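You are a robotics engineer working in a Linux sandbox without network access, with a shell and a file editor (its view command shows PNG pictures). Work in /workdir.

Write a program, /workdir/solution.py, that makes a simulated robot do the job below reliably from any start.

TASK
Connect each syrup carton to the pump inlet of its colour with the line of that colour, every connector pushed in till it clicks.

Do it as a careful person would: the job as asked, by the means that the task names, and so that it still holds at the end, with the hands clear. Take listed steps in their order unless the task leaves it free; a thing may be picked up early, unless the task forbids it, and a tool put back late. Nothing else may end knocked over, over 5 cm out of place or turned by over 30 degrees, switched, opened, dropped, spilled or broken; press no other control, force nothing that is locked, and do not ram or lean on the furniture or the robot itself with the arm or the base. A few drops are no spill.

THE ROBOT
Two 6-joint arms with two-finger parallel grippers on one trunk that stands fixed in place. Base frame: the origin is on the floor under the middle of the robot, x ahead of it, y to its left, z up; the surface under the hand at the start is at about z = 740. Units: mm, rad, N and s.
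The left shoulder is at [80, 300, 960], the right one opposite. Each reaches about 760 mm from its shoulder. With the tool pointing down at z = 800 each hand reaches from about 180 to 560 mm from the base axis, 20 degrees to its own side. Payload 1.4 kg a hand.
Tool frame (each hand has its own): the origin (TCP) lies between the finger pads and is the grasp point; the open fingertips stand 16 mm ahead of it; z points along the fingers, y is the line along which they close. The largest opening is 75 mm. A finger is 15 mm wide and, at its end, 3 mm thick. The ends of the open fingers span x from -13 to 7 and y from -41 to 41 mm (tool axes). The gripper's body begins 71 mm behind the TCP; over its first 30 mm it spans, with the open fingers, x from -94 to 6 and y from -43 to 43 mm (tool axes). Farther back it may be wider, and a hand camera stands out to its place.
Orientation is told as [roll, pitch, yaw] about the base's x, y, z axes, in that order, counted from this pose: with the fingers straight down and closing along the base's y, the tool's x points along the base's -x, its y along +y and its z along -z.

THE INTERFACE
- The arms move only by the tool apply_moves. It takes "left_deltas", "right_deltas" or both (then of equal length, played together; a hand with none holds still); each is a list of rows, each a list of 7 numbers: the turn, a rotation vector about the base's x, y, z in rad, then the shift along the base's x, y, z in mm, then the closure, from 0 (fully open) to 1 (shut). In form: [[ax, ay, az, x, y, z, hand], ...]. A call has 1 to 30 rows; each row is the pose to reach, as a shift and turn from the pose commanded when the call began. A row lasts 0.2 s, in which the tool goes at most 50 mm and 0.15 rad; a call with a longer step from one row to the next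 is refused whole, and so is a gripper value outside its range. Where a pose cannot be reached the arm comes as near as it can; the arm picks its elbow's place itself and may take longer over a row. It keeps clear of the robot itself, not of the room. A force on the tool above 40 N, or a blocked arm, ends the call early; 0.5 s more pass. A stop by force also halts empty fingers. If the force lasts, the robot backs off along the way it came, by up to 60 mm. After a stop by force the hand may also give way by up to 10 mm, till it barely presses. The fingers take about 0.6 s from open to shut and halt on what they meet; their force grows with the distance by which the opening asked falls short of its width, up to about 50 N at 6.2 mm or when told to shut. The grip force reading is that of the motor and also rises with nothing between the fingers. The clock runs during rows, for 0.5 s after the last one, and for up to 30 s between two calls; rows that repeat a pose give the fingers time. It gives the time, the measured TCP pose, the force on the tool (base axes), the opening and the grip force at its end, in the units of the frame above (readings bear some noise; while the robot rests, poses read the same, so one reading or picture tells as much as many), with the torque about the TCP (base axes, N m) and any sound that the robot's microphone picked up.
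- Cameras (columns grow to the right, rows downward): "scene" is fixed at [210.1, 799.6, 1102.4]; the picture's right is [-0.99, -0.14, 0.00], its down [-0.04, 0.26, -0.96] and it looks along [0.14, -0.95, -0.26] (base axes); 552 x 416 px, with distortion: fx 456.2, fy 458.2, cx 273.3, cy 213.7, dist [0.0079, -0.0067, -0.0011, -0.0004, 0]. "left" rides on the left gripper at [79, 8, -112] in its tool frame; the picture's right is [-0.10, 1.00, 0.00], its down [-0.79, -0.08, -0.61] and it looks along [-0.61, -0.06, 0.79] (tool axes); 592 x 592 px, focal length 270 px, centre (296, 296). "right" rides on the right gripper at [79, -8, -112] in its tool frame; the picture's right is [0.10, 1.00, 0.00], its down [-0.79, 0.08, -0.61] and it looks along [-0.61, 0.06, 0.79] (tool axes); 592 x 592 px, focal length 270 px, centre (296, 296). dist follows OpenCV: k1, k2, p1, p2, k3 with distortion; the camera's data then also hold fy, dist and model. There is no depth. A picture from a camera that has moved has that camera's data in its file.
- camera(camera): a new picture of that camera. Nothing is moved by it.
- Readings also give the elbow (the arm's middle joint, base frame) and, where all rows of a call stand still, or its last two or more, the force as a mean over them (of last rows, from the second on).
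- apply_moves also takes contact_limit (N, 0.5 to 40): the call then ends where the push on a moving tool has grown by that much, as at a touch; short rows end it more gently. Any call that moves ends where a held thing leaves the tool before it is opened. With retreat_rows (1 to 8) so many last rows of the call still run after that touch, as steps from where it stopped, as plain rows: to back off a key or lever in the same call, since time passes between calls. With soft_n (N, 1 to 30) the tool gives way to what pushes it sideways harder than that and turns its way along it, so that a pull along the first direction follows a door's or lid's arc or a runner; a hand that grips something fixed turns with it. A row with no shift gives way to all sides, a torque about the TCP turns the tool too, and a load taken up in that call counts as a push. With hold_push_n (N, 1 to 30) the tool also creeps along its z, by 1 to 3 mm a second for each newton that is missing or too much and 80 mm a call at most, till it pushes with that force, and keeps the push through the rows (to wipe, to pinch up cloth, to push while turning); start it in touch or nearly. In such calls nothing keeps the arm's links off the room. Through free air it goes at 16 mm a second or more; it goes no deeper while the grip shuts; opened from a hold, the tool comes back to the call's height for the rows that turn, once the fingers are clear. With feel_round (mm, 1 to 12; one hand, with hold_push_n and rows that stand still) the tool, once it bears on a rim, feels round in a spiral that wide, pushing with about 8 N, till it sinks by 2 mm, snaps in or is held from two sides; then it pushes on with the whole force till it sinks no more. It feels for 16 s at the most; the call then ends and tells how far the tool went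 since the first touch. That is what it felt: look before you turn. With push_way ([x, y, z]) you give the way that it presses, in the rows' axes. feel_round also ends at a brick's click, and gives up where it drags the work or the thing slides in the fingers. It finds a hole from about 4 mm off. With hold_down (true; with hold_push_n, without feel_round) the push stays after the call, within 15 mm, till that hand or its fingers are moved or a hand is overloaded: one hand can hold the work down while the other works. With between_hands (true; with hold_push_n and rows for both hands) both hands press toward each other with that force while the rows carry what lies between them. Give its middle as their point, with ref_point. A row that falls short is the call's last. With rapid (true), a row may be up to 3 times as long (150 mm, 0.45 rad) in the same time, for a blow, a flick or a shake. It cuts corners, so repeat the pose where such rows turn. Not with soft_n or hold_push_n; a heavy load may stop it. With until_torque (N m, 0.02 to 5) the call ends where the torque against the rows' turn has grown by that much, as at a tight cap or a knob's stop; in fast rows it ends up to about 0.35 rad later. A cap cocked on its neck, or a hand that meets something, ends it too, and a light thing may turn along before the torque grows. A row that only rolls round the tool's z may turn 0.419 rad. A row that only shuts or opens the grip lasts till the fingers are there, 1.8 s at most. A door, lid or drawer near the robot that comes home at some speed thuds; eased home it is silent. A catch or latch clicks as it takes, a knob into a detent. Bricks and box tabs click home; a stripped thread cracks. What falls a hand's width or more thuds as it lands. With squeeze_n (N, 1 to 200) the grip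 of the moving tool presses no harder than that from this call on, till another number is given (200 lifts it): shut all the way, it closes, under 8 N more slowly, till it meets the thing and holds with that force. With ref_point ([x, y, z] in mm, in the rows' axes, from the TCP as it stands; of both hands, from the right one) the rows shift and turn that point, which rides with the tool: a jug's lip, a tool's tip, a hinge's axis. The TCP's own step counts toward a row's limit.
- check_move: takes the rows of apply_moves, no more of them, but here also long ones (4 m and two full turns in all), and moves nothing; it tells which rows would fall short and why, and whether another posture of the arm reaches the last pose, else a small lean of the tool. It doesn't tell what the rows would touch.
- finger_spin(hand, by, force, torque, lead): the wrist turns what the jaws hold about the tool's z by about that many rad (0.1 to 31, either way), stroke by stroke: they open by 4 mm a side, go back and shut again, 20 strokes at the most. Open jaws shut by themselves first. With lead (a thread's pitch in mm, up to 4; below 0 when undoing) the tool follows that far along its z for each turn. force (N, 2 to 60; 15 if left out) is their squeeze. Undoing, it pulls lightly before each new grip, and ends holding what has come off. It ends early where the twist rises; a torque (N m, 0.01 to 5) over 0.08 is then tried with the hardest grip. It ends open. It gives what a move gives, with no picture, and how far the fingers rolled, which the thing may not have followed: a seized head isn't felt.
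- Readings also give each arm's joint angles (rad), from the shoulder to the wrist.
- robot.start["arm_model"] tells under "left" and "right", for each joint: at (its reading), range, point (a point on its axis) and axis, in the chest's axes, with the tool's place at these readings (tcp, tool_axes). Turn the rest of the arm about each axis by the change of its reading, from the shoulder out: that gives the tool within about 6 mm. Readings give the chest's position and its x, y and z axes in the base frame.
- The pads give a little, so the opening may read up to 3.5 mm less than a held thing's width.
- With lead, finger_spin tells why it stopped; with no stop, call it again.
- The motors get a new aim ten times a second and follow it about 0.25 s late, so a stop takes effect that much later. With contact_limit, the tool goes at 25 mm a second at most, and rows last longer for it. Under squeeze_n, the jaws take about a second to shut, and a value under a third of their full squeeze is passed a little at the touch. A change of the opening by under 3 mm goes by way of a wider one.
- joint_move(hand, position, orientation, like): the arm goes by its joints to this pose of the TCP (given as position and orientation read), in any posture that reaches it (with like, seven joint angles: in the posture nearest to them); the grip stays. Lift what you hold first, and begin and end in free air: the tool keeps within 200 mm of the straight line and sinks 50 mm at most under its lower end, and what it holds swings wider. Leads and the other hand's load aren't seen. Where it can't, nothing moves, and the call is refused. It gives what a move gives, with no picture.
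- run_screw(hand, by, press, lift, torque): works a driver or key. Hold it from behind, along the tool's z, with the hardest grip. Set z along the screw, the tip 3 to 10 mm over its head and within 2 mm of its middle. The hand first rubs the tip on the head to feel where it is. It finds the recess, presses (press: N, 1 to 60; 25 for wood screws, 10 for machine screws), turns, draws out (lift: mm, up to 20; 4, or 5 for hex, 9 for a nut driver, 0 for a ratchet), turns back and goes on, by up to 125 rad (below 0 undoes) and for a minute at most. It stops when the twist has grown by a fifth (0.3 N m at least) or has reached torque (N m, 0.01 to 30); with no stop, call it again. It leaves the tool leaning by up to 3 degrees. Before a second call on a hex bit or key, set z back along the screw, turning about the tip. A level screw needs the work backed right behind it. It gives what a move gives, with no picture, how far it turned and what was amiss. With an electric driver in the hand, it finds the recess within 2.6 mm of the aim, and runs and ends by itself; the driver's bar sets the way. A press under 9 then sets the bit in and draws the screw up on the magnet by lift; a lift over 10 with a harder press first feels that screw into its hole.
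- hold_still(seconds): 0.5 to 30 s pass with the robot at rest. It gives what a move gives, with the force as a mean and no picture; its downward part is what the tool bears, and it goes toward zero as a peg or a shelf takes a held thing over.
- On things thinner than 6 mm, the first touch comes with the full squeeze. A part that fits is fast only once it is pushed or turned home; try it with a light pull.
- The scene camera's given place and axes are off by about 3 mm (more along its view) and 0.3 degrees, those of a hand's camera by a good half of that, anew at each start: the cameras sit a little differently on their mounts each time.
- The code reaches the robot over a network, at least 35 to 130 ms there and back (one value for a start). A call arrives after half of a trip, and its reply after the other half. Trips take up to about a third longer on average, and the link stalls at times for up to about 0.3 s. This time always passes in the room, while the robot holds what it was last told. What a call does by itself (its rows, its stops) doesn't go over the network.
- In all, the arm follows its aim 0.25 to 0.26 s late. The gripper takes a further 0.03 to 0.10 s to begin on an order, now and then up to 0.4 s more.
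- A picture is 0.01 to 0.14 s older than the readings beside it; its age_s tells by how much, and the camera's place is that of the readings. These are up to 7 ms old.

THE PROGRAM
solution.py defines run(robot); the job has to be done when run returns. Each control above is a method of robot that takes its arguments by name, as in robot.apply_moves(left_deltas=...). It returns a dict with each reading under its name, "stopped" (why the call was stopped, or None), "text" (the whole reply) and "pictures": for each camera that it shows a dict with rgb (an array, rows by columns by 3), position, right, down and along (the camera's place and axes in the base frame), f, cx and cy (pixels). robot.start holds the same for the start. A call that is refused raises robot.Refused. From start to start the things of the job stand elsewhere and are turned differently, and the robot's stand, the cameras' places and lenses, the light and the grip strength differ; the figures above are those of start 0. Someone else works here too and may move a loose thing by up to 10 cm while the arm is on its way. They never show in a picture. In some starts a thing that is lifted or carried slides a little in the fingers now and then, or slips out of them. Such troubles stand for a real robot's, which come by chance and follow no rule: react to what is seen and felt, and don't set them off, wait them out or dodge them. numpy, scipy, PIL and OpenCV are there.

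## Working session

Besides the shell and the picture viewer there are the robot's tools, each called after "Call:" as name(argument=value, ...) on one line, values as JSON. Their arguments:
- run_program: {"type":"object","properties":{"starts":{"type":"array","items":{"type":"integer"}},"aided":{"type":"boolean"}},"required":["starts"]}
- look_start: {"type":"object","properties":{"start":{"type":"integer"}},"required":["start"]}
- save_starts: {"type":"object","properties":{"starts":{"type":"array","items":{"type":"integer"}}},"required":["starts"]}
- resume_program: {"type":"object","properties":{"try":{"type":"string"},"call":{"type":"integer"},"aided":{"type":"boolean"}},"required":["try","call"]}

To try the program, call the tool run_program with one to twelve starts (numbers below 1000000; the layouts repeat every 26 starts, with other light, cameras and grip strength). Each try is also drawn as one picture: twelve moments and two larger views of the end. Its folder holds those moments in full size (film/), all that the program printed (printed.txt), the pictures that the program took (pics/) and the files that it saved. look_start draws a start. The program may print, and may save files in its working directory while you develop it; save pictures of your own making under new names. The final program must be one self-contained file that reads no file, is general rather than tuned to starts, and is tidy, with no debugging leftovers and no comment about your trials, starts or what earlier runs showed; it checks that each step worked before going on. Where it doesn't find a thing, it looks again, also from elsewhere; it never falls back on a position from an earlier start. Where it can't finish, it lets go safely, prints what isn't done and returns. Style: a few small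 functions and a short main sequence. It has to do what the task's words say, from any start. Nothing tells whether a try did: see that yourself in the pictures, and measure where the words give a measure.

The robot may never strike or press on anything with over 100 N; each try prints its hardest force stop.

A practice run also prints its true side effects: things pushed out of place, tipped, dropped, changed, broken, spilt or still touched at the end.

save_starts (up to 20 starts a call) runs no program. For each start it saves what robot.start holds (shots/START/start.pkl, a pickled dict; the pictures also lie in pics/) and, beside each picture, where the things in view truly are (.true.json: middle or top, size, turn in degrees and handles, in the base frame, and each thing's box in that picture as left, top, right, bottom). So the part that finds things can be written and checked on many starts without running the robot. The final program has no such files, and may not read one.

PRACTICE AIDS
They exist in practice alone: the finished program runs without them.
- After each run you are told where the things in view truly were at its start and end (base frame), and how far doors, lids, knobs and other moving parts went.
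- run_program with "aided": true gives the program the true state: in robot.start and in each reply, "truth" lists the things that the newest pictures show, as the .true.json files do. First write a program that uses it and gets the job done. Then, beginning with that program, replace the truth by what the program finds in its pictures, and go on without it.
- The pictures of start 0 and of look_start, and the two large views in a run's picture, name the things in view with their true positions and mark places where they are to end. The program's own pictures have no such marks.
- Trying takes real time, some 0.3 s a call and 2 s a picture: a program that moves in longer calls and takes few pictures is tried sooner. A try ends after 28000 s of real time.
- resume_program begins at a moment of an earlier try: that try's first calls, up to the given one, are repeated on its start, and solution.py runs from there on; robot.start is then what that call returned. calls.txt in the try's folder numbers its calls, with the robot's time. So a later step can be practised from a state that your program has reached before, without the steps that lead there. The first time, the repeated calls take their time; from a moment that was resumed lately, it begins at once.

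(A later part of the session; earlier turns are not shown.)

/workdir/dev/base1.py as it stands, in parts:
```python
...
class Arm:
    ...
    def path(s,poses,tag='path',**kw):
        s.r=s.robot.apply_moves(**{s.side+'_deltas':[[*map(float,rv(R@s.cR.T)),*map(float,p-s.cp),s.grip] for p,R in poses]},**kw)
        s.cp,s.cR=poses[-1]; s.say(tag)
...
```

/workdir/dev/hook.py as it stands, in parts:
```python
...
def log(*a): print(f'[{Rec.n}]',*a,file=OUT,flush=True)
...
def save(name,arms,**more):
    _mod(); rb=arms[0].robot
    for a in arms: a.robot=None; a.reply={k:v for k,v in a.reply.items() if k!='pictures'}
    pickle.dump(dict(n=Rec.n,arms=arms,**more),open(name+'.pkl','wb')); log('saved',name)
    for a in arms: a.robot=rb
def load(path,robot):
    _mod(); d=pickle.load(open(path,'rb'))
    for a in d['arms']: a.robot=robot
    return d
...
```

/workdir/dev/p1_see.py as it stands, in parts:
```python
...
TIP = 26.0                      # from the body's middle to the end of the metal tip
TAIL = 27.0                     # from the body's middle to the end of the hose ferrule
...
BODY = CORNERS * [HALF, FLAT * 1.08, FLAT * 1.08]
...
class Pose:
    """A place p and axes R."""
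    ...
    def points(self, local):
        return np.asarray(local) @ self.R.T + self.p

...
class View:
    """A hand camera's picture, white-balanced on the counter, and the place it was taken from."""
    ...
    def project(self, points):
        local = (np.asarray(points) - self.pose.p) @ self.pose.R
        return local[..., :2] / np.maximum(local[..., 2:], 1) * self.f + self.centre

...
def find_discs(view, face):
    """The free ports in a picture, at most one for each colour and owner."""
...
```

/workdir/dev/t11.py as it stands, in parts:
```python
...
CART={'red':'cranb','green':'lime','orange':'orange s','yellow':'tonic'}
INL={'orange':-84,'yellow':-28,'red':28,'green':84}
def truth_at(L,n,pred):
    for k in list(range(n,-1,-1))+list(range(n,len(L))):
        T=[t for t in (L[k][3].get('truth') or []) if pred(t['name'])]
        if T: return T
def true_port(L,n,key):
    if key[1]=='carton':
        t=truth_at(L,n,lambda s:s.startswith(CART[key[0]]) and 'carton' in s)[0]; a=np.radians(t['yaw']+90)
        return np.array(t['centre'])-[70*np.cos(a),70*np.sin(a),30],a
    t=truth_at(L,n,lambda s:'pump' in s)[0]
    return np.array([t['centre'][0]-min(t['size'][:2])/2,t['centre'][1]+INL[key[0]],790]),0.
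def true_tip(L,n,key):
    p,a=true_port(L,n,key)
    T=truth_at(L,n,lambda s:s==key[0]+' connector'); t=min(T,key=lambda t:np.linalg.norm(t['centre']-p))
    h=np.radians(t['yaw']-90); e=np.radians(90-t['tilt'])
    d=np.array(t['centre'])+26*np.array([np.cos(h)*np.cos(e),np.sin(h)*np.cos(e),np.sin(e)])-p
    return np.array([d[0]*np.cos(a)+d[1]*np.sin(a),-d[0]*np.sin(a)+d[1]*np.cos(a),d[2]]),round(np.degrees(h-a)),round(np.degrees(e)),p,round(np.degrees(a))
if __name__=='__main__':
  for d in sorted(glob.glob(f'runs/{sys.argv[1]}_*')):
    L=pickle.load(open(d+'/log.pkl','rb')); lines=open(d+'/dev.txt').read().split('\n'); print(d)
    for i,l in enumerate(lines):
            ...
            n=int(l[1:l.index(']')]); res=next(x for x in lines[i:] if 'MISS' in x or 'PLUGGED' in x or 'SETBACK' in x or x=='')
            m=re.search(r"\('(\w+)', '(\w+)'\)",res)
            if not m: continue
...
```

```bash
cd /workdir; python3 - <<'E'
import re
s=open('dev/t11.py').read()
s=s.replace("""    t=truth_at(L,n,lambda s:'pump' in s)[0]
    return np.array([t['centre'][0]-min(t['size'][:2])/2,t['centre'][1]+INL[key[0]],790]),0.""","""    C=[truth_at(L,0,lambda s:s.startswith(c) and 'carton' in s)[0]['centre'] for c in CART.values()]
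    P=[t['centre'] for l in L[-150:] for t in l[3].get('truth') or [] if t['name']==key[0]+' connector' and abs(t['centre'][2]-790)<1.5 and t['centre'][0] in (468,518) and abs(t['centre'][1]-np.mean(C,0)[1]-INL[key[0]])<12]
    if P: return np.array([P[-1][0]+14,P[-1][1],790]),0.
    return np.array([482 if np.mean(C,0)[0]<565 else 532,np.mean(C,0)[1]+INL[key[0]],790]),0.""")
open('dev/t11.py','w').write(s)
E
python3 dev/t11.py 018 | tail -n +11 | cut -c1-150; grep -E "^\[(14|30|156|207)\]" runs/018_start0/dev.txt | cut -c1-600
```

```text
252 ora pump est [-1.  -1.5 -0.4] true [-1.  0.  1.] h 0 e 0 port [ 482. -104.] 0 moved [0. 0.] laps 1 PLUGGED
283 gre pump est [-0.5  2.   0.6] true [-0.   2.   1.5] h 0 e 1 port [482.  63.] 0 moved [0. 0.] laps 1 PLUGGED
312 yel pump est [ -3.7 -18.6  -6.9] true [ -3.  -22.7  -5.1] h -2 e 2 port [482. -47.] 0 moved [0. 0.] laps 4 MISS
398 red pump est [-30.8  59.9 -20.5] true [-27.2  63.5 -13.8] h 1 e 7 port [482.   8.] 0 moved [0. 0.] laps 4 MISS
422 red pump est [-0.9  1.4 -0.4] true [1. 0. 0.] h 0 e 0 port [482.   8.] 0 moved [0. 0.] laps 1 PLUGGED
runs/018_start1
31 red cart est [-0.9 -2.2 -0.3] true [-4.3 -2.8  0. ] h 0 e 0 port [526. 284.] 3 moved [7. 8.] laps 2 MISS
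49 red cart est [ 0.8 -0.5  0.6] true [-2. -2.  0.] h 0 e 0 port [533. 292.] 0 moved [0. 0.] laps 1 PLUGGED
75 yel cart est [ 0.1 -0.   0.6] true [-4.  -3.5  1. ] h -1 e 0 port [ 532. -315.] 0 moved [1. 0.] laps 1 MISS
92 yel cart est [0.6 0.1 1.5] true [-4. -3.  2.] h 0 e 0 port [ 533. -315.] 0 moved [0. 0.] laps 1 MISS
109 yel cart est [-1.  -0.9 -1.2] true [-8.  -2.5 -1. ] h 1 e 0 port [ 533. -315.] 0 moved [0. 0.] laps 1 MISS
142 yel cart est [-0.3  0.2  0.4] true [-5.  -2.5 -1. ] h -1 e 0 port [ 533. -315.] 0 moved [0. 0.] laps 1 MISS
159 yel cart est [-0.  -0.1 -0.2] true [-4.  -2.5 -1. ] h -1 e 0 port [ 533. -315.] 0 moved [0. 0.] laps 1 MISS
175 yel cart est [ 0.3 -0.9  0.1] true [-3.  -3.5 -1. ] h -1 e 0 port [ 533. -315.] 0 moved [0. 0.] laps 1 MISS
209 yel cart est [-0.4  0.  -0.2] true [-5.  -2.5 -0.5] h -1 e 1 port [ 533. -315.] 0 moved [0. 0.] laps 1 MISS
224 yel cart est [1.2 1.9 0.7] true [-4.  -1.  -0.5] h 0 e 1 port [ 533. -315.] 0 moved [0. 0.] laps 1 PLUGGED
264 gre cart est [ 0.1 -0.7  0.9] true [-0.1 -1.6  1. ] h 0 e 0 port [516. 148.] 2 moved [16.  5.] laps 1 PLUGGED
282 ora cart est [ 0.4 -0.3  0.7] true [-2. -1.  0.] h 0 e 0 port [ 532. -203.] 0 moved [1. 0.] laps 1 PLUGGED
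307 ora pump est [-0.8 -0.4 -0.8] true [-4. -1. -2.] h 0 e 0 port [ 532. -104.] 0 moved [0. 0.] laps 1 PLUGGED
337 gre pump est [-0.4  0.4  0.8] true [ 1.  -1.   1.5] h 0 e 1 port [532.  64.] 0 moved [0. 0.] laps 1 PLUGGED
370 yel pump est [ -5.6 -21.   -9. ] true [ -6.  -25.9  -6.1] h -2 e 2 port [532. -48.] 0 moved [0. 0.] laps 4 MISS
449 red pump est [-26.3  60.4 -16.3] true [-29.2  61.4 -13.3] h 3 e 6 port [532.   9.] 0 moved [0. 0.] laps 4 MISS
470 red pump est [-27.4  52.4 -22.5] true [-30.2  54.9 -18.8] h 2 e 7 port [532.   9.] 0 moved [0. 0.] laps 4 MISS
490 red pump est [ 0.7 -2.1  2.6] true [-1.  -4.   2.5] h 0 e 1 port [532.   9.] 0 moved [0. 0.] laps 4 MISS
527 red pump est [2.1 4.2 0. ] true [-5.   2.   4.1] h 0 e -2 port [532.   9.] 0 moved [0. 0.] laps 1 MISS
544 red pump est [ 1.2  3.5 -0.9] true [-6.   1.   3.1] h 0 e -2 port [532.   9.] 0 moved [0. 0.] laps 1 MISS
561 red pump est [ 2.1  4.8 -0.2] true [-5.   3.   3.1] h 0 e -2 port [532.   9.] 0 moved [0. 0.] laps 1 MISS
597 red pump est [-1.3  3.5 -2.3] true [-1.   1.5 -1.6] h -1 e 3 port [532.   9.] 0 moved [0. 0.] laps 4 MISS
617 red pump est [-1.9  4.4 -3.2] true [-1.   3.  -1.6] h 0 e 3 port [532.   9.] 0 moved [0. 0.] laps 4 MISS
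637 red pump est [-1.8  5.7 -3.7] true [-1.   4.  -2.6] h 0 e 3 port [532.   9.] 0 moved [0. 0.] laps 4 MISS
672 red pump est [ 0.2  4.1 -1.2] true [-1.1  1.5  0.8] h -1 e 4 port [532.   9.] 0 moved [0. 0.] laps 4 MISS
692 red pump est [-0.3  4.9 -1.7] true [-1.1  3.  -0.2] h 0 e 4 port [532.   9.] 0 moved [0. 0.] laps 4 MISS
712 red pump est [0.4 2.3 0.2] true [1.  0.  2.4] h 0 e 3 port [532.   9.] 0 moved [0. 0.] laps 1 PLUGGED
runs/018_start3
37 red cart est [-1.4  0.3 -1.3] true [-1.   0.   0.5] h 0 e 1 port [518. 281.] 0 moved [1. 0.] laps 4 PLUGGED
68 yel cart est [1.  0.2 1.1] true [-1. -3.  2.] h 0 e 0 port [ 532. -315.] 0 moved [1. 0.] laps 4 PLUGGED
116 gre cart est [0.4 0.3 1.4] true [-0.  -0.8  2. ] h -1 e 0 port [523. 149.] 1 moved [10.  2.] laps 1 PLUGGED
135 ora cart est [0.1 0.  0. ] true [ 0.9 -0.   0. ] h 0 e 0 port [ 514. -199.] 3 moved [19.  8.] laps 3 PLUGGED
164 ora pump est [-0.9 -0.2 -1.1] true [1. 0. 0.] h 0 e 0 port [ 532. -104.] 0 moved [0. 0.] laps 4 PLUGGED
195 gre pump est [-2.3 -1.2  0. ] true [-0.  -2.5  0. ] h -1 e 0 port [532.  64.] 0 moved [0. 0.] laps 4 MISS
215 gre pump est [-1.9 -0.4  0.5] true [ 0. -1.  0.] h 0 e 0 port [532.  64.] 0 moved [0. 0.] laps 1 PLUGGED
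242 yel pump est [-1.7 -1.2 -1.9] true [-0.  -1.   0.5] h 0 e -1 port [532. -48.] 0 moved [0. 0.] laps 4 PLUGGED
276 red pump est [-3.1  0.8 -1.8] true [-0.  -2.5  0. ] h -1 e 0 port [532.   9.] 0 moved [0. 0.] laps 2 PLUGGED
[14] ports [(('red', 'pump'), array([479.3,  13.2]), 0, 6), (('orange', 'pump'), array([479.3, -99.5]), 0, 6), (('yellow', 'pump'), array([479.4, -43.2]), 0, 6), (('green', 'pump'), array([479.4,  69.9]), 0, 6), (('red', 'carton'), array([477.6, 287.2]), -1, 4), (('orange', 'carton'), array([ 479. , -198.7]), -1, 5), (('yellow', 'carton'), array([ 479. , -310.5]), 0, 4), (('green', 'carton'), array([479.2, 169.6]), 0, 6)]
[30]   port [463.4 282.3 790. ] -7.1 [409.5 290.4 786.7] [([411.0, 283.0, 786.0], -7.0, 90), ([383.0, 189.0, 748.0], -12.0, 90)]
[207]   port [ 463.5 -195.4  790. ] 5.8 [ 414.1 -204.   790.5] [([421.0, -208.0, 792.0], 5.0, 90), ([393.0, -92.0, 749.0], 18.0, 90)]
```

```bash
cd /workdir; cat dev/mont.py; cat > dev/vw.py <<'E'
import pickle,sys,cv2,numpy as np
sys.path.insert(0,'/workdir/dev')
from PIL import Image
exec(open('/workdir/dev/p1_see.py').read())
np.set_printoptions(precision=1,suppress=True,linewidth=200)
def views(run):
    V=pickle.load(open(f'/workdir/runs/{run}/views.pkl','rb'))
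    for v in V: v['rgb']=cv2.imdecode(v['rgb'],1)
    return {v['n']:v for v in V}
def mk(v): 
    w=View(v,Pose(v['p'],v['R']),v['white']); w.tool=Pose(v['tp'],v['tR']); return w
def sheet(ims,name,cols=4):
    ims=list(ims); 
    while len(ims)%cols: ims.append(ims[0]*0)
    Image.fromarray(np.vstack([np.hstack(ims[i:i+cols]) for i in range(0,len(ims),cols)])).save(f'/workdir/v/{name}.png')
def crop(v,c,r,k,pts=(),label=''):
    M=np.array([[k,0,-(c[0]-r)*k],[0,k,-(c[1]-r)*k]],float); im=cv2.warpAffine(v['rgb'],M,(int(2*r*k),int(2*r*k)),flags=cv2.INTER_CUBIC)
    for P,col in pts:
        for p in np.reshape(P,(-1,2)): cv2.circle(im,tuple(np.round(M@[p[0],p[1],1]).astype(int).tolist()),1,col,-1)
    cv2.putText(im,label,(3,14),0,.5,(255,255,255)); return im
E
cat > dev/t12.py <<'E'
exec(open('/workdir/dev/vw.py').read())
ims=[]
for run,ns in (('018_start0',(28,30,45,47,154,156,205,207)),('018_start1',(70,72,104,106))):
    V=views(run)
    for n in ns:
        n=min(V,key=lambda k:abs(k-n)); v=V[n]; w=mk(v); D=find_discs(w,v['face'])
        print(run,n,[(d['key'],d['place'],len(d['rim'])) for d in D if d['key'][0]==v['colour']])
        ims.append(crop(v,(296,270),110,1.5,[(d['rim'][:,:2]*w.f+w.centre,(0,255,255)) for d in D],str(n)))
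sheet(ims,'a')
E
python3 dev/t12.py
```

```text
import sys
from PIL import Image, ImageDraw
def mont(files,out,cols=3,crop=None,scale=1,labels=None):
    ims=[]
    for i,f in enumerate(files):
        im=Image.open(f).convert('RGB') if isinstance(f,str) else Image.fromarray(f)
        if crop: im=im.crop(crop)
        if scale!=1: im=im.resize((int(im.width*scale),int(im.height*scale)),Image.BICUBIC)
        ImageDraw.Draw(im).text((3,3),labels[i] if labels else (f.split('/')[-1] if isinstance(f,str) else str(i)),fill='cyan')
        ims.append(im)
    w,h=max(i.width for i in ims),max(i.height for i in ims); rows=(len(ims)+cols-1)//cols
    W=Image.new('RGB',(w*cols,h*rows))
    for i,im in enumerate(ims): W.paste(im,((i%cols)*w,(i//cols)*h))
    W.save(out)
def zoom(f,box,k,out=None,grid=20):
    im=(Image.open(f).convert('RGB') if isinstance(f,str) else Image.fromarray(f)).crop(box)
    im=im.resize((im.width*k,im.height*k),Image.BICUBIC); d=ImageDraw.Draw(im)
    if grid:
      for x in range(-(-box[0]//grid)*grid,box[2],grid):
        X=(x-box[0]+.5)*k; d.line([X,0,X,8],fill='cyan'); d.text((X+2,8),str(x),fill='cyan')
      for y in range(-(-box[1]//grid)*grid,box[3],grid):
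        Y=(y-box[1]+.5)*k; d.line([0,Y,8,Y],fill='cyan'); d.text((10,Y-5),str(y),fill='cyan')
    if out: im.save(out)
    return im
018_start0 28 [(('red', 'pump'), array([480.4,  10.8, 790.1]), 48)]
018_start0 30 [(('red', 'pump'), array([481.9,   8.2, 789.9]), 48)]
018_start0 45 [(('red', 'pump'), array([479.4,  10.9, 789.9]), 48), (('red', 'carton'), array([480. , 283.6, 790.1]), 48)]
018_start0 47 []
018_start0 155 [(('orange', 'carton'), array([ 464.5, -195.2,  791.3]), 26), (('orange', 'pump'), array([476.1, -99.9, 789.6]), 48)]
018_start0 155 [(('orange', 'carton'), array([ 464.5, -195.2,  791.3]), 26), (('orange', 'pump'), array([476.1, -99.9, 789.6]), 48)]
018_start0 205 [(('orange', 'carton'), array([ 463.2, -195.4,  790.7]), 29), (('orange', 'pump'), array([474.8, -99.7, 789.7]), 48)]
018_start0 207 [(('orange', 'pump'), array([ 474.2, -100.6,  790.1]), 48)]
018_start1 70 [(('yellow', 'carton'), array([ 534.3, -317.2,  789.8]), 34), (('yellow', 'pump'), array([533.8, -50.2, 790. ]), 48)]
018_start1 72 []
018_start1 103 [(('yellow', 'carton'), array([ 531.9, -316.2,  790.2]), 31), (('yellow', 'pump'), array([534.4, -49.8, 789.7]), 48)]
018_start1 105 []
```

View /workdir/v/a.png

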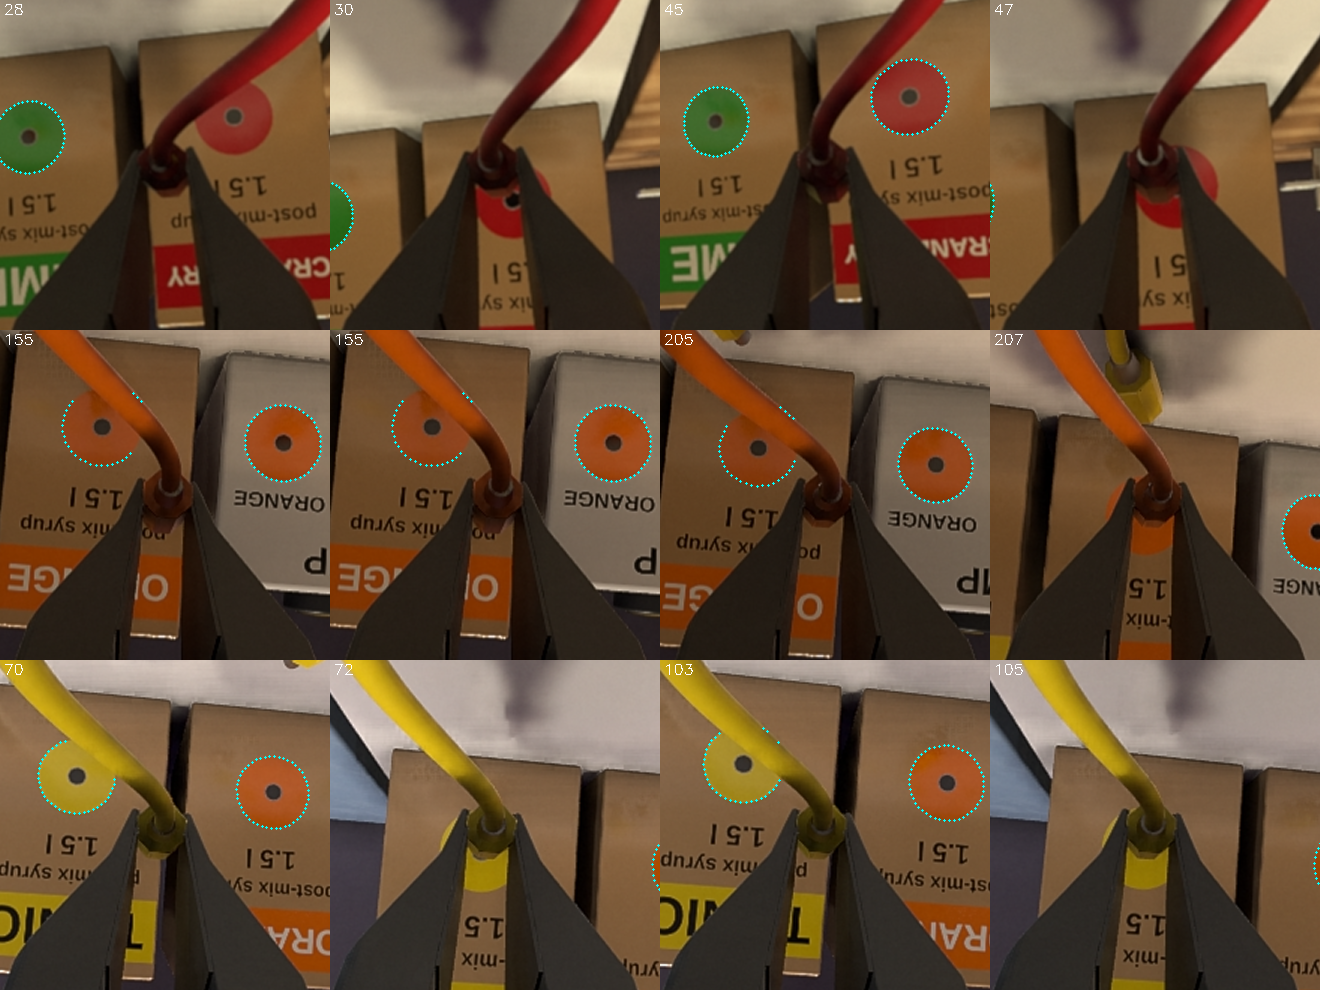

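```bash
cd /workdir; for d in runs/018_*; do echo $d; grep -B4 PLUGGED $d/dev.txt | grep -E "pulse|follow" | awk '{n=$1} 1' | cut -c1-110 | tail -n 100 > /tmp/x; python3 - $d <<'E'
import sys
L=open(sys.argv[1]+'/dev.txt').read().split('\n')
for i,l in enumerate(L):
    if 'snap' in l: print('  ',l[:60], '|', L[i+1][6:110])
E
done; python3 - <<'E'
import json,glob,numpy as np
for s in range(26):
    T=[]
    for f in glob.glob(f'/workdir/shots/{s}/pics/*.true.json'):
        d=json.load(open(f)); T+=d if isinstance(d,list) else d.get('things',d)
    cs={t['name']:t['centre'] for t in T if 'carton' in t['name']}
    off={'cranb':295,'lime ':183,'orang':-183,'tonic':-295}
    c=np.mean([v[1]-off[k[:5]] for k,v in cs.items()]); face=482 if max(v[0] for v in cs.values())<565 else 532
    out=[]
    for col in ('red','orange','green','yellow'):
        P=sorted({(t['centre'][1],t['centre'][0],t['yaw']) for t in T if t['name']==col+' connector'})[::-1]
        out.append(' '.join(f'{y-c:4.0f},{face-x:3.0f},{(a-90+180)%360-180:3.0f}' for y,x,a in P).ljust(25))
    print(f'{s:2d} {c:4.0f} {face}',' | '.join(out))
E
```

```text
runs/018_start0
   [58]   >> apply_moves stopped in row 9 (left hand): the arm  |  pulse 29 [15.   0.8  1.4] [-0.4 -3.1 -0. ] [ 2.1 -0.3 -4.9]
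   [90]   >> apply_moves None ['heard: snap'] |  follow [18.  -0.1  3.7] [-0.4 -0.6 -0. ] [-18.2  -0.8   2.7]
   [130]   >> apply_moves None ['heard: snap'] |   pulse 19 [13.5  1.4  1.4] [-0.2 -0.9  0.5] [-10.6   1.9   3.3]
   [230]   >> apply_moves None ['heard: snap'] |   pulse 19 [16.2 -2.8  0.5] [-0.  -0.7 -1. ] [-11.7  -1.1   0.8]
   [256]   >> apply_moves None ['heard: snap'] |   pulse 19 [14.5 -2.8  1. ] [-0.  -0.6 -0.7] [-6.9 -0.7 -0.8]
   [287]   >> apply_moves None ['heard: snap'] |   pulse 19 [13.4  2.6  1.6] [ 0.5 -1.   0.9] [-9.4  0.3  0.5]
   [426]   >> apply_moves None ['heard: snap'] |   pulse 19 [12.2  2.5  1.1] [ 0.  -0.7  0.9] [-11.    4.4   3.7]
runs/018_start1
   [53]   >> apply_moves None ['heard: snap'] |  follow [18.3  0.7  4.2] [ 0.1 -0.5  0.1] [-23.3   0.5   4.6]
   [229]   >> apply_moves None ['heard: snap'] |   pulse 19 [20.3  1.4  3.5] [ 0.3 -0.8  0.2] [-11.9   0.5   0.4]
   [269]   >> apply_moves None ['heard: snap'] |   pulse 23 [31.   6.3  3.3] [ 0.  -2.5  1.7] [-11.5   5.    0. ]
   [287]   >> apply_moves None ['heard: snap'] |   pulse 23 [18.2  0.4  2.8] [ 0.3 -1.7 -0.5] [-7.7 -0.2  0.2]
   [312]   >> apply_moves None ['heard: snap'] |   pulse 19 [17.9  0.5  1.9] [ 0.4 -1.  -0.4] [-9.4 -0.3 -2.6]
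   [341]   >> apply_moves None ['heard: snap'] |   pulse 19 [13.4  2.8  3.3] [ 0.1 -0.7  0.9] [-8.8  0.6  0.8]
   [717]   >> apply_moves None ['heard: snap'] |   pulse 23 [15.5  4.4  3.4] [ 0.3 -0.6  1. ] [-8.7 -0.2  2.9]
runs/018_start3
   [44]   >> apply_moves None ['heard: snap'] |  follow [13.8 -0.6  2.7] [-0.4 -0.6 -0.7] [-19.5   1.2   0.4]
   [77]   >> apply_moves None ['heard: snap'] |  pulse 26 [16.5  1.   3.3] [ 0.1 -2.9  0.2] [ 1.5  0.8 -5.6]
   [121]   >> apply_moves None ['heard: snap'] |   pulse 23 [25.   3.9  2. ] [-0.3 -2.1  0.9] [-9.6  1.4 -1.5]
   [143]   >> apply_moves None ['heard: snap'] |   pulse 26 [32.2  4.7  2.4] [ 1.7 -2.6 -0.1] [-11.7  -0.2   0.7]
   [172]   >> apply_moves None ['heard: snap'] |   pulse 23 [12.5 -1.5  1.7] [ 0.3 -1.  -0.9] [-6.3  0.9  0.3]
   [219]   >> apply_moves None ['heard: snap'] |   pulse 19 [12.9  3.2  2. ] [-0.7 -0.5  0.9] [-8.3  1.9 -0.5]
   [250]   >> apply_moves None ['heard: snap'] |   pulse 23 [12.1 -1.5 -0.2] [ 0.  -0.7 -0.7] [-6.1  1.   0. ]
   [282]   >> apply_moves None ['heard: snap'] |   pulse 23 [12.4  3.6  1.2] [-0.6 -0.8  0.9] [-9.1  1.8  0.4]
 0  -19 482  287, 50,-36  219,100,-36 |  139,112, -4   55,117, -4 |  -67, 61,-28 -142,100,-28 | -243,115, -7 -326,125, -7
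 1  -20 532  264,199, 39  198,146, 39 |  137, 93, 31   66, 49, 32 |    8,104, -5  -76,111, -5 | -216,108,-28 -290,148,-28
 2  -20 482  258, 66,  8  175, 54,  8 |   85,114, 23   11, 85, 24 |  -92, 72,-15 -176,103,-18 | -222,173, 33 -292,126, 33
 3  -20 532  288,104,  1  208,131,  1 |  135,131,-22   72,120,-10 |    8, 82, 14  -74, 62, 14 | -212,162, 26 -287,125, 26
numpy/_core/fromnumeric.py:3860: RuntimeWarning: Mean of empty slice.
  return _methods._mean(a, axis=axis, dtype=dtype,
numpy/_core/_methods.py:144: RuntimeWarning: invalid value encountered in scalar divide
  ret = ret.dtype.type(ret / rcount)
Traceback (most recent call last):
  File "<stdin>", line 8, in <module>
ValueError: max() iterable argument is empty
```

```bash
cd /workdir; python3 - <<'E' 2>/dev/null
import json,glob,numpy as np
for s in range(26):
    T=[]
    for f in glob.glob(f'/workdir/shots/{s}/pics/*.true.json'):
        d=json.load(open(f)); T+=d if isinstance(d,list) else d.get('things',d)
    cs={t['name']:t['centre'] for t in T if 'carton' in t['name']}
    off={'cranb':295,'lime ':183,'orang':-183,'tonic':-295}
    if not cs: print(s,'no cartons',len(T)); continue
    c=np.mean([v[1]-off[k[:5]] for k,v in cs.items()]); face=482 if max(v[0] for v in cs.values())<565 else 532
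    out=[]
    for col in ('red','orange','green','yellow'):
        P=sorted({(t['centre'][1],t['centre'][0],t['yaw']) for t in T if t['name']==col+' connector'})[::-1]
        out.append(' '.join(f'{y-c:4.0f},{face-x:3.0f},{(a-90+180)%360-180:3.0f}' for y,x,a in P).ljust(25))
    print(f'{s:2d} {c:4.0f} {face}',' | '.join(out))
E
python3 dev/lay.py
```

```text
 0  -19 482  287, 50,-36  219,100,-36 |  139,112, -4   55,117, -4 |  -67, 61,-28 -142,100,-28 | -243,115, -7 -326,125, -7
 1  -20 532  264,199, 39  198,146, 39 |  137, 93, 31   66, 49, 32 |    8,104, -5  -76,111, -5 | -216,108,-28 -290,148,-28
 2  -20 482  258, 66,  8  175, 54,  8 |   85,114, 23   11, 85, 24 |  -92, 72,-15 -176,103,-18 | -222,173, 33 -292,126, 33
 3  -20 532  288,104,  1  208,131,  1 |  135,131,-22   72,120,-10 |    8, 82, 14  -74, 62, 14 | -212,162, 26 -287,125, 26
4 no cartons 48
 5  -20 532  266,206, 33  195,160, 33 |  104, 86,  9   21, 73,  9 |  -89, 72,-13 -171, 91,-13 | -219,100,  3 -303, 96,  3
6 no cartons 48
 7  -20 532  262,152,-23  185,185,-23 |  126, 48,-15   44, 69,-14 |  -51,125, 14 -126,105, 16 | -196,138,-28 -265,179,-26
 8   30 532  280, 97,  6  197, 88,  6 |  126,112, 22   38, 88, 18 |  -11,101,  4 -102, 90,  1 | -184,123, 37 -251, 73, 37
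 9  -66 482  183,160, 12  100,143, 12 |   75, 61, 22   -3, 32, 22 |  -75, 65,-17 -160, 80,-16 | -244,115,-15 -326,137,-15
10   83 532  307, 47,-31  235, 90,-31 |  135,107, 15   41, 90, 11 |    4, 82, 15  -77, 57, 15 | -214,153, 36 -282,104, 36
11  -68 532  288, 71, -8  205, 82, -8 |  157,104, 15   76, 82, 15 |  -10,142, 19  -89,114, 19 | -169, 87, 18 -249, 61, 18
12  -20 532  248,131, 33  193, 84, 39 |  129, 69, -2   65, 83,  3 |   -4, 71,-13  -84, 80,-10 | -172, 92, -6 -256,101, -6
13   72 532  335, 84, -6  252, 92, -5 |  143, 99, -6   60,108, -6 |  -22, 77, 12 -104, 60, 12 | -215,132, -9 -298,145, -9
14   34 482  278,138, 17  198,114, 17 |  132,123, 20   52, 95, 20 |  -56,133, 16 -136,110, 16 | -212,182, 28 -286,142, 28
15  -22 532  197,169, -4  107,173, -7 |  161,101,  4   83, 89,  7 |  -59, 81, 23 -136, 48, 23 | -192,180, 17 -272,155, 17
16  -21 532  280,202, 23  215,175, 25 |  151, 91,  1   67, 85,  1 |    9, 87,  2  -75, 84,  2 | -185, 98, -3 -269,102, -3
17  -70 532  274, 99, 14  202, 88, 18 |   91, 60,-22   13, 90,-19 |  -43, 62,-16 -123, 85,-16 | -202,127, -4 -286,132, -3
18  -70 532  254,100,-25  178,136,-25 |   89, 88,-25   13,124,-25 |  -31, 43,  0 -115, 44,  0 | -195,177, 32 -266,133, 32
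19 -115 482  257, 92,-13  175,111,-13 |   97,116, -5   13,123, -4 |  -41, 65,-28 -116,104,-27 | -206,104, 11 -289, 88, 11
20  -71 532  300, 76,  1  216, 74,  1 |   42, 79, 17  -12, 38, 27 | -132, 98, -1 -182, 76, 12 | -176,190, 28 -269,151, 18
21  -66 532  255,198, 33  230,172, 56 |   92, 40,-26   12, 66,-25 |  -96, 83,-27 -171,120,-27 | -226, 83, 18 -305, 57, 18
22 no cartons 48
23  -23 532  280,192, 20  201,163, 20 |  107, 49,-16   26, 72,-16 |   -2,153, 10  -52,123, 25 | -240,158,-30 -284,176,-13
24 -121 482  318,109, -5  234,117, -5 |  176, 63,  2   92, 60,  2 |   -6,115,-12  -88,132,-12 | -190,106, -4 -274,112, -4
25  -70 532  271,112,-26  194,154,-26 |  149, 53,-25   72, 89,-26 |   -4,143, 24  -87,123, 23 | -207, 76,-32 -272, 92,-27
```

View /workdir/v/lay.png

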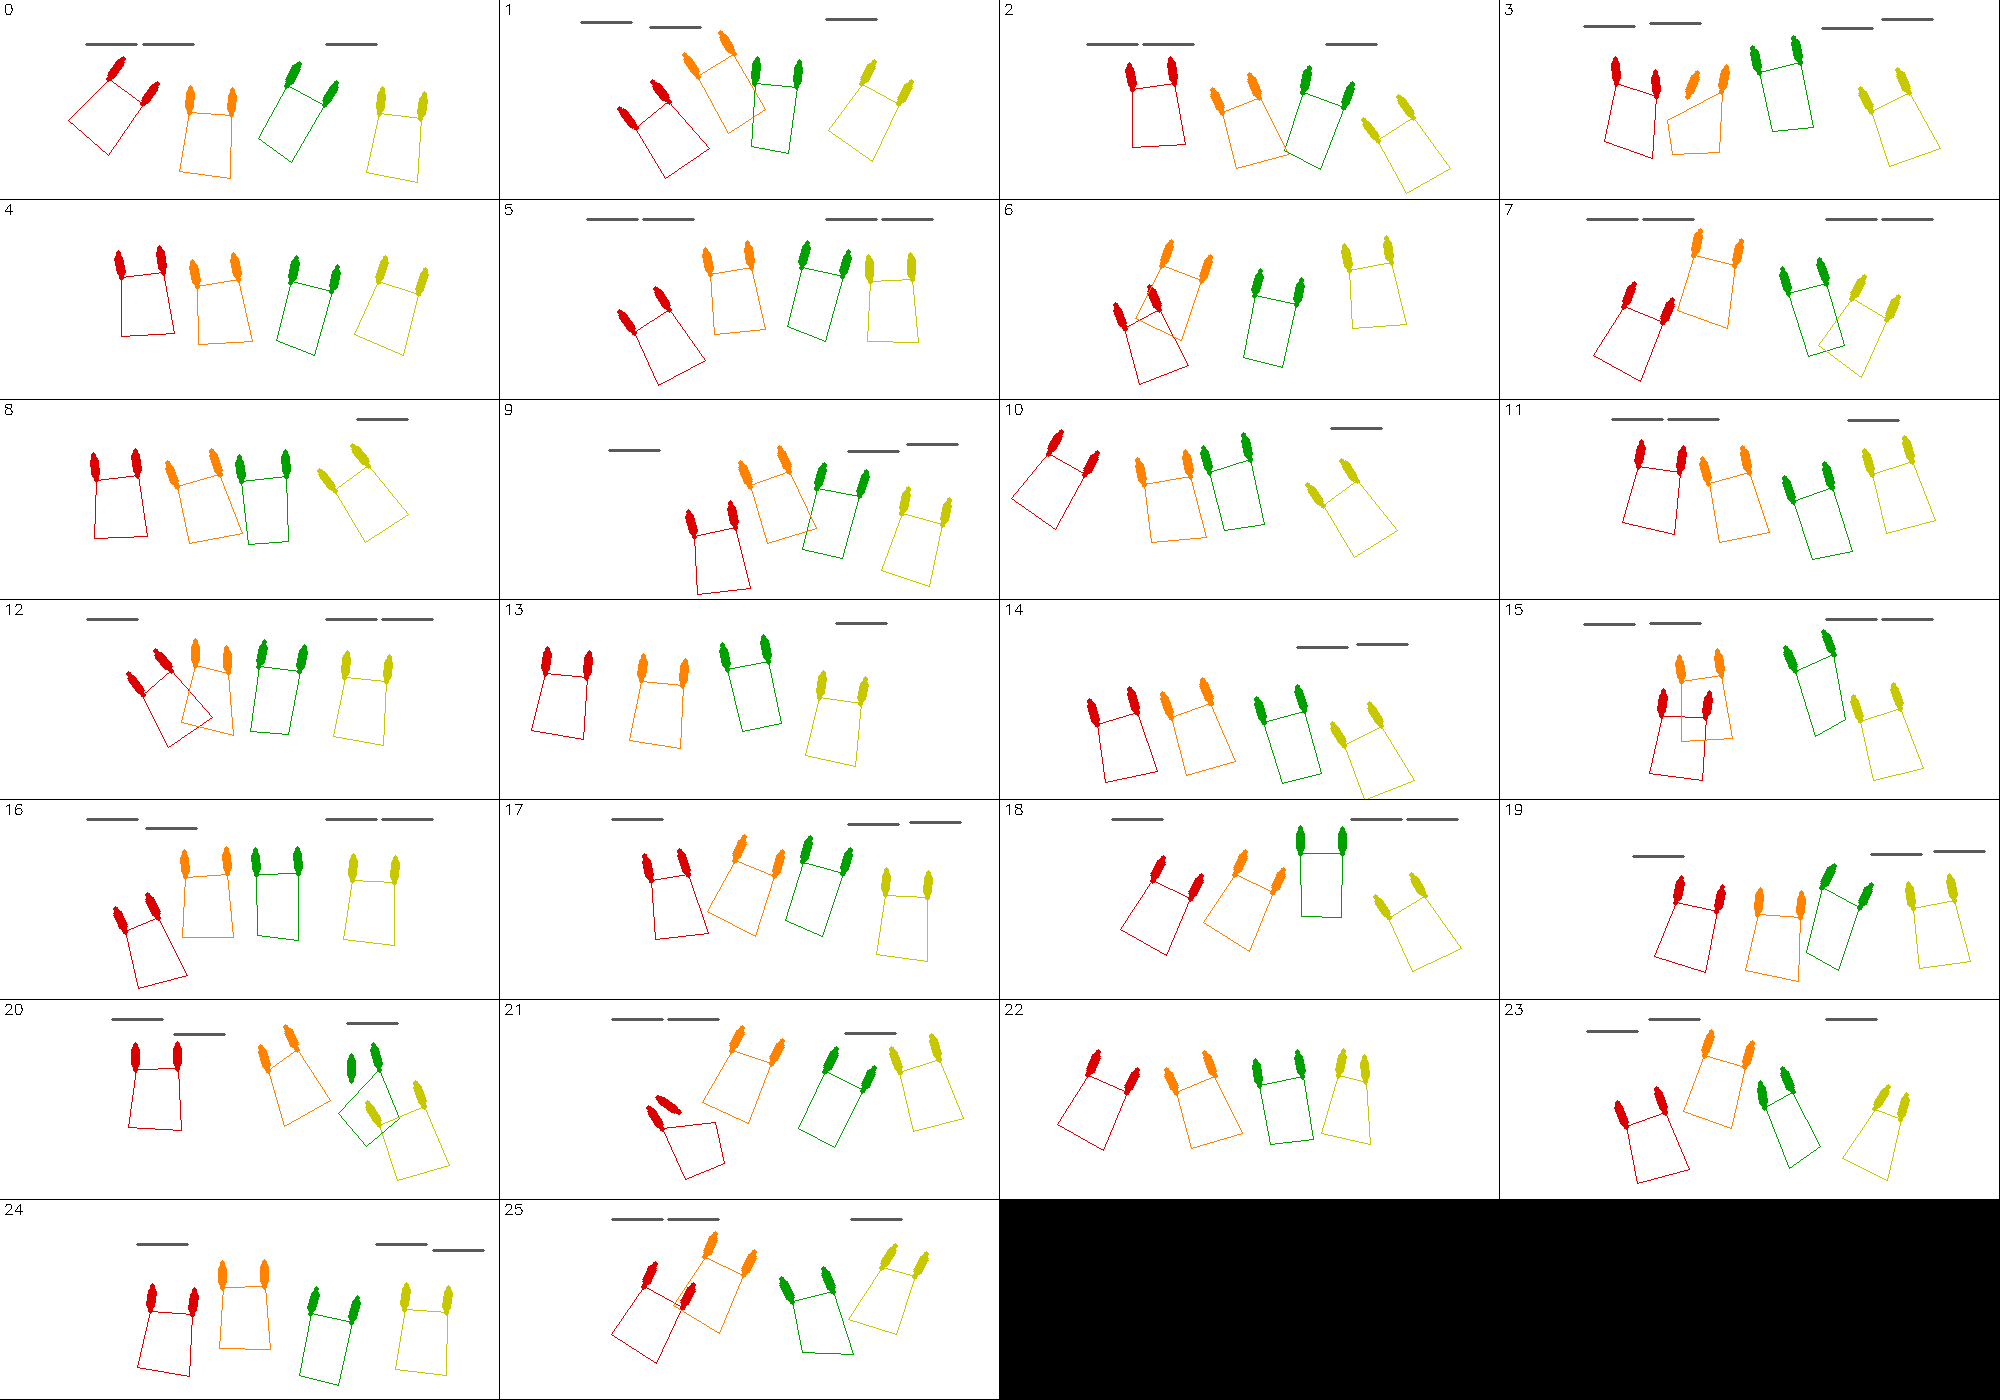

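```bash
cd /workdir; cat > dev/t13.py <<'E'
import sys; sys.path.insert(0,'dev')
from t11 import *
for d in sorted(glob.glob(f'runs/{sys.argv[1]}_*')):
    L=pickle.load(open(d+'/log.pkl','rb')); lines=open(d+'/dev.txt').read().split('\n'); print(d)
    for i,l in enumerate(lines):
        if 'at face' in l:
            res=next(x for x in lines[i:] if 'MISS' in x or 'PLUGGED' in x or 'SETBACK' in x or x=='')
            m=re.search(r"\('(\w+)', '(\w+)'\)",res)
            if not m: continue
            key=m.groups(); j=lines.index(res); out=[]
            if len(sys.argv)>2 and int(l[1:l.index(']')]) not in map(int,sys.argv[2:]): continue
            for x in lines[i:j]:
                if re.search('at face|laps|follow|pulse',x):
                    n=int(x[1:x.index(']')]); t=true_tip(L,n,key)[0]; e=re.search(r'\[([-\d. ]+)\]',x[6:]).group(1).split()
                    out.append(f"{x.split()[1][0]}({t[0]:.0f},{t[1]:.1f},{t[2]:.1f}|{float(e[0]):.0f})")
            print(l[:5],key[0][:3],key[1][:4],' '.join(out[:8]),res.split()[1])
E
python3 dev/t13.py 018 33 50 87 126 144 174 226 252 283 422 31 49 75 92 109 142 224 264 282 307 337 37 68 116 135 164 195 215 242 276 | cut -c1-200
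```

```text
runs/018_start0
[33]  red cart a(-18,-2.7,-2.0|0) l(-1,-5.4,10.2|18) f(-0,-6.4,4.5|21) f(-0,-6.8,3.0|21) p(-0,-5.6,1.0|22) p(-0,-5.6,1.0|22) p(-1,-5.6,0.5|20) p(-1,-5.6,1.9|22) MISS
[50]  red cart a(-2,1.0,-1.7|0) l(-0,1.0,-3.7|5) f(4,0.0,-4.3|9) f(6,0.0,-4.3|12) f(7,0.0,-4.3|12) p(7,0.0,-4.3|12) p(8,0.0,-4.3|12) p(11,0.0,-4.7|15) PLUGGED
[87]  yel cart a(-3,0.0,0.0|2) l(-0,0.0,0.5|6) f(7,0.0,0.0|14) f(11,0.0,0.0|18) PLUGGED
[126] gre cart a(1,0.0,0.0|-1) l(3,0.0,0.0|4) l(6,0.0,-0.5|7) f(8,0.0,0.0|9) p(12,0.5,-0.5|14) PLUGGED
[144] ora cart a(-5,1.0,1.0|-2) l(-0,1.5,3.5|6) f(-0,1.5,2.5|7) p(-0,1.5,3.0|6) p(-0,1.5,2.0|6) p(-0,1.5,0.5|5) p(-1,-0.4,-0.5|5) MISS
[174] ora cart a(-5,1.0,-1.7|-0) l(-0,2.0,-0.2|6) f(-0,2.0,-1.7|8) p(-0,2.0,-1.7|6) p(-0,2.0,-2.7|6) p(-0,2.0,-2.7|5) p(-1,1.0,0.2|6) MISS
[226] ora cart a(-1,1.9,2.0|0) l(2,-0.5,0.0|6) f(7,0.5,0.0|12) f(8,0.5,0.0|13) p(12,0.5,0.0|16) PLUGGED
[252] ora pump a(-1,0.0,1.0|-1) l(3,0.0,0.0|6) f(7,0.0,0.0|10) f(8,0.0,0.0|11) p(12,0.0,0.0|14) PLUGGED
[283] gre pump a(-0,2.0,1.5|-0) l(5,1.0,0.0|7) f(8,1.0,0.5|10) f(8,1.0,0.5|10) p(12,1.0,0.0|13) PLUGGED
[422] red pump a(1,0.0,0.0|-1) l(6,0.0,-0.5|6) f(8,0.0,0.0|8) f(8,0.0,0.0|9) p(13,0.0,0.0|12) PLUGGED
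runs/018_start1
[31]  red cart a(-4,-2.8,0.0|-1) l(-0,-4.4,1.5|5) l(-0,-3.4,0.5|5) f(-0,-3.4,1.0|6) p(-0,-2.2,1.5|8) p(-0,-2.2,1.5|9) p(-1,-3.2,1.1|10) p(-1,-4.2,5.2|11) MISS
[49]  red cart a(-2,-2.0,0.0|1) l(2,0.0,-0.5|8) f(7,0.0,0.0|13) f(11,0.0,0.0|16) f(12,0.0,0.0|18) PLUGGED
[75]  yel cart a(-4,-3.5,1.0|0) l(-0,-3.5,3.5|7) f(-0,-3.5,5.0|9) p(-0,-3.5,4.0|8) p(-0,-3.5,4.0|8) p(-0,-3.5,3.5|6) p(-0,-4.5,7.6|8) MISS
[92]  yel cart a(-4,-3.0,2.0|1) l(-0,-3.5,5.5|8) f(-0,-3.5,5.0|9) p(-0,-3.5,5.0|8) p(-0,-3.5,5.0|6) p(-1,-4.5,4.1|6) p(-1,-4.5,9.2|6) MISS
[109] yel cart a(-8,-2.5,-1.0|-1) l(-0,-3.5,4.5|10) f(-0,-3.5,5.0|11) p(-0,-3.5,4.0|10) p(-0,-3.5,4.0|9) p(-0,-3.5,4.1|9) p(-1,-3.5,7.2|8) MISS
[142] yel cart a(-5,-2.5,-1.0|-0) l(-0,-3.5,1.5|6) f(-0,-3.5,2.0|8) p(-0,-3.5,2.0|6) p(-0,-3.5,2.0|5) p(-0,-3.5,3.1|5) p(-1,-3.5,7.7|6) MISS
[224] yel cart a(-4,-1.0,-0.5|1) l(0,-1.0,2.0|8) f(6,0.0,0.5|15) f(8,0.0,0.5|17) f(9,0.0,1.5|18) p(13,0.0,0.0|20) PLUGGED
[264] gre cart a(-0,-1.6,1.0|0) l(4,0.7,-0.5|7) f(8,0.5,0.0|11) f(8,0.5,0.0|12) p(9,-0.1,-1.9|26) p(12,-0.2,-1.9|31) PLUGGED
[282] ora cart a(-2,-1.0,0.0|0) l(2,0.0,-0.5|7) f(7,0.0,-0.5|12) f(8,0.0,0.0|14) p(8,0.0,0.0|14) p(12,0.0,-0.5|18) PLUGGED
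[307] ora pump a(-4,-1.0,-2.0|-1) l(1,0.0,0.5|6) f(6,0.0,-0.5|12) f(7,0.0,0.0|14) f(8,0.0,0.0|15) p(12,0.0,0.0|18) PLUGGED
[337] gre pump a(1,-1.0,1.5|-0) l(4,0.0,0.0|5) f(7,0.0,0.5|9) f(8,0.0,1.5|10) p(12,0.5,0.5|13) PLUGGED
runs/018_start3
[37]  red cart a(-1,0.0,0.5|-1) l(3,0.0,0.0|5) l(4,0.0,0.0|4) l(4,-0.5,0.0|4) l(6,-0.5,0.0|6) f(8,-0.5,0.0|9) f(9,-0.5,0.0|12) f(11,-0.5,0.0|14) PLUGGED
[68]  yel cart a(-1,-3.0,2.0|1) l(0,-3.0,2.0|4) l(0,-2.0,1.0|5) l(-0,-3.5,1.0|4) l(-0,-2.5,-1.0|2) f(-0,-2.5,0.0|5) f(-0,-2.5,0.5|6) p(-0,-2.5,0.5|5) PLUGGED
[116] gre cart a(-0,-0.8,2.0|0) l(3,0.2,-0.5|6) f(7,0.6,-0.5|11) f(8,0.5,0.0|12) p(8,0.5,-1.9|20) p(12,0.5,-1.9|25) PLUGGED
[135] ora cart a(1,-0.0,0.0|0) l(4,0.8,-0.5|4) l(4,0.8,-0.5|5) l(6,0.7,-0.5|6) f(8,0.6,0.0|9) f(8,0.6,0.0|10) p(9,0.1,-1.9|21) p(10,0.4,-1.9|29) PLUGGED
[164] ora pump a(1,0.0,0.0|-1) l(3,0.0,-0.5|4) l(4,0.0,-0.5|4) l(5,0.0,-0.5|5) l(6,0.0,-0.5|6) f(7,0.0,-0.5|8) f(8,0.0,0.0|8) p(8,0.0,0.0|8) PLUGGED
[195] gre pump a(-0,-2.5,0.0|-2) l(-0,-2.5,0.0|1) l(-0,-2.5,0.0|1) l(-0,-2.5,-2.0|1) l(-0,-2.5,-3.0|1) f(-0,-2.5,-2.5|1) p(-0,-2.5,-2.5|0) p(-0,-2.5,-2.5|0) MISS
[215] gre pump a(0,-1.0,0.0|-2) l(5,0.0,0.0|5) f(7,0.0,0.5|8) f(8,0.0,0.5|9) p(13,0.0,0.0|13) PLUGGED
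[242] yel pump a(-0,-1.0,0.5|-2) l(3,0.0,-0.5|3) l(4,0.0,-0.5|4) l(5,0.0,-0.5|4) l(6,0.0,-0.5|6) f(7,0.0,0.0|8) f(8,0.0,0.0|8) p(9,0.0,0.0|9) PLUGGED
[276] red pump a(-0,-2.5,0.0|-3) l(4,-1.5,-0.5|4) l(5,-1.5,-0.5|6) f(7,-1.5,-0.5|8) f(8,-1.5,0.0|8) p(9,-1.5,0.0|9) p(12,-1.0,-0.5|12) PLUGGED
```

```bash
cd /workdir
cat > dev/t14.py <<'E'
exec(open('/workdir/dev/vw.py').read())
ims=[]
for run in ('018_start0','018_start1','018_start3'):
    V=views(run); H=[v for v in V.values() if v['held'] is not None]
    seen=set()
    for v in H:
        if v['colour'] in seen: continue
        seen.add(v['colour']); w=mk(v); c=w.tool@Pose(*v['held'])
        cen=w.project(c.p); v=dict(v); v['rgb']=(255*(v['rgb']/255.)**.6).astype(np.uint8)
        ims.append(crop(v,cen,36,4.5,[(w.project(c.points(BODY)),(0,255,255)),(w.project(c.points([[TIP,0,0],[-TAIL,0,0]])),(255,0,255))],f"{run[-1]} {v['n']}"))
sheet(ims,'a')
E
python3 dev/t14.py
```

```text
(no output)
```

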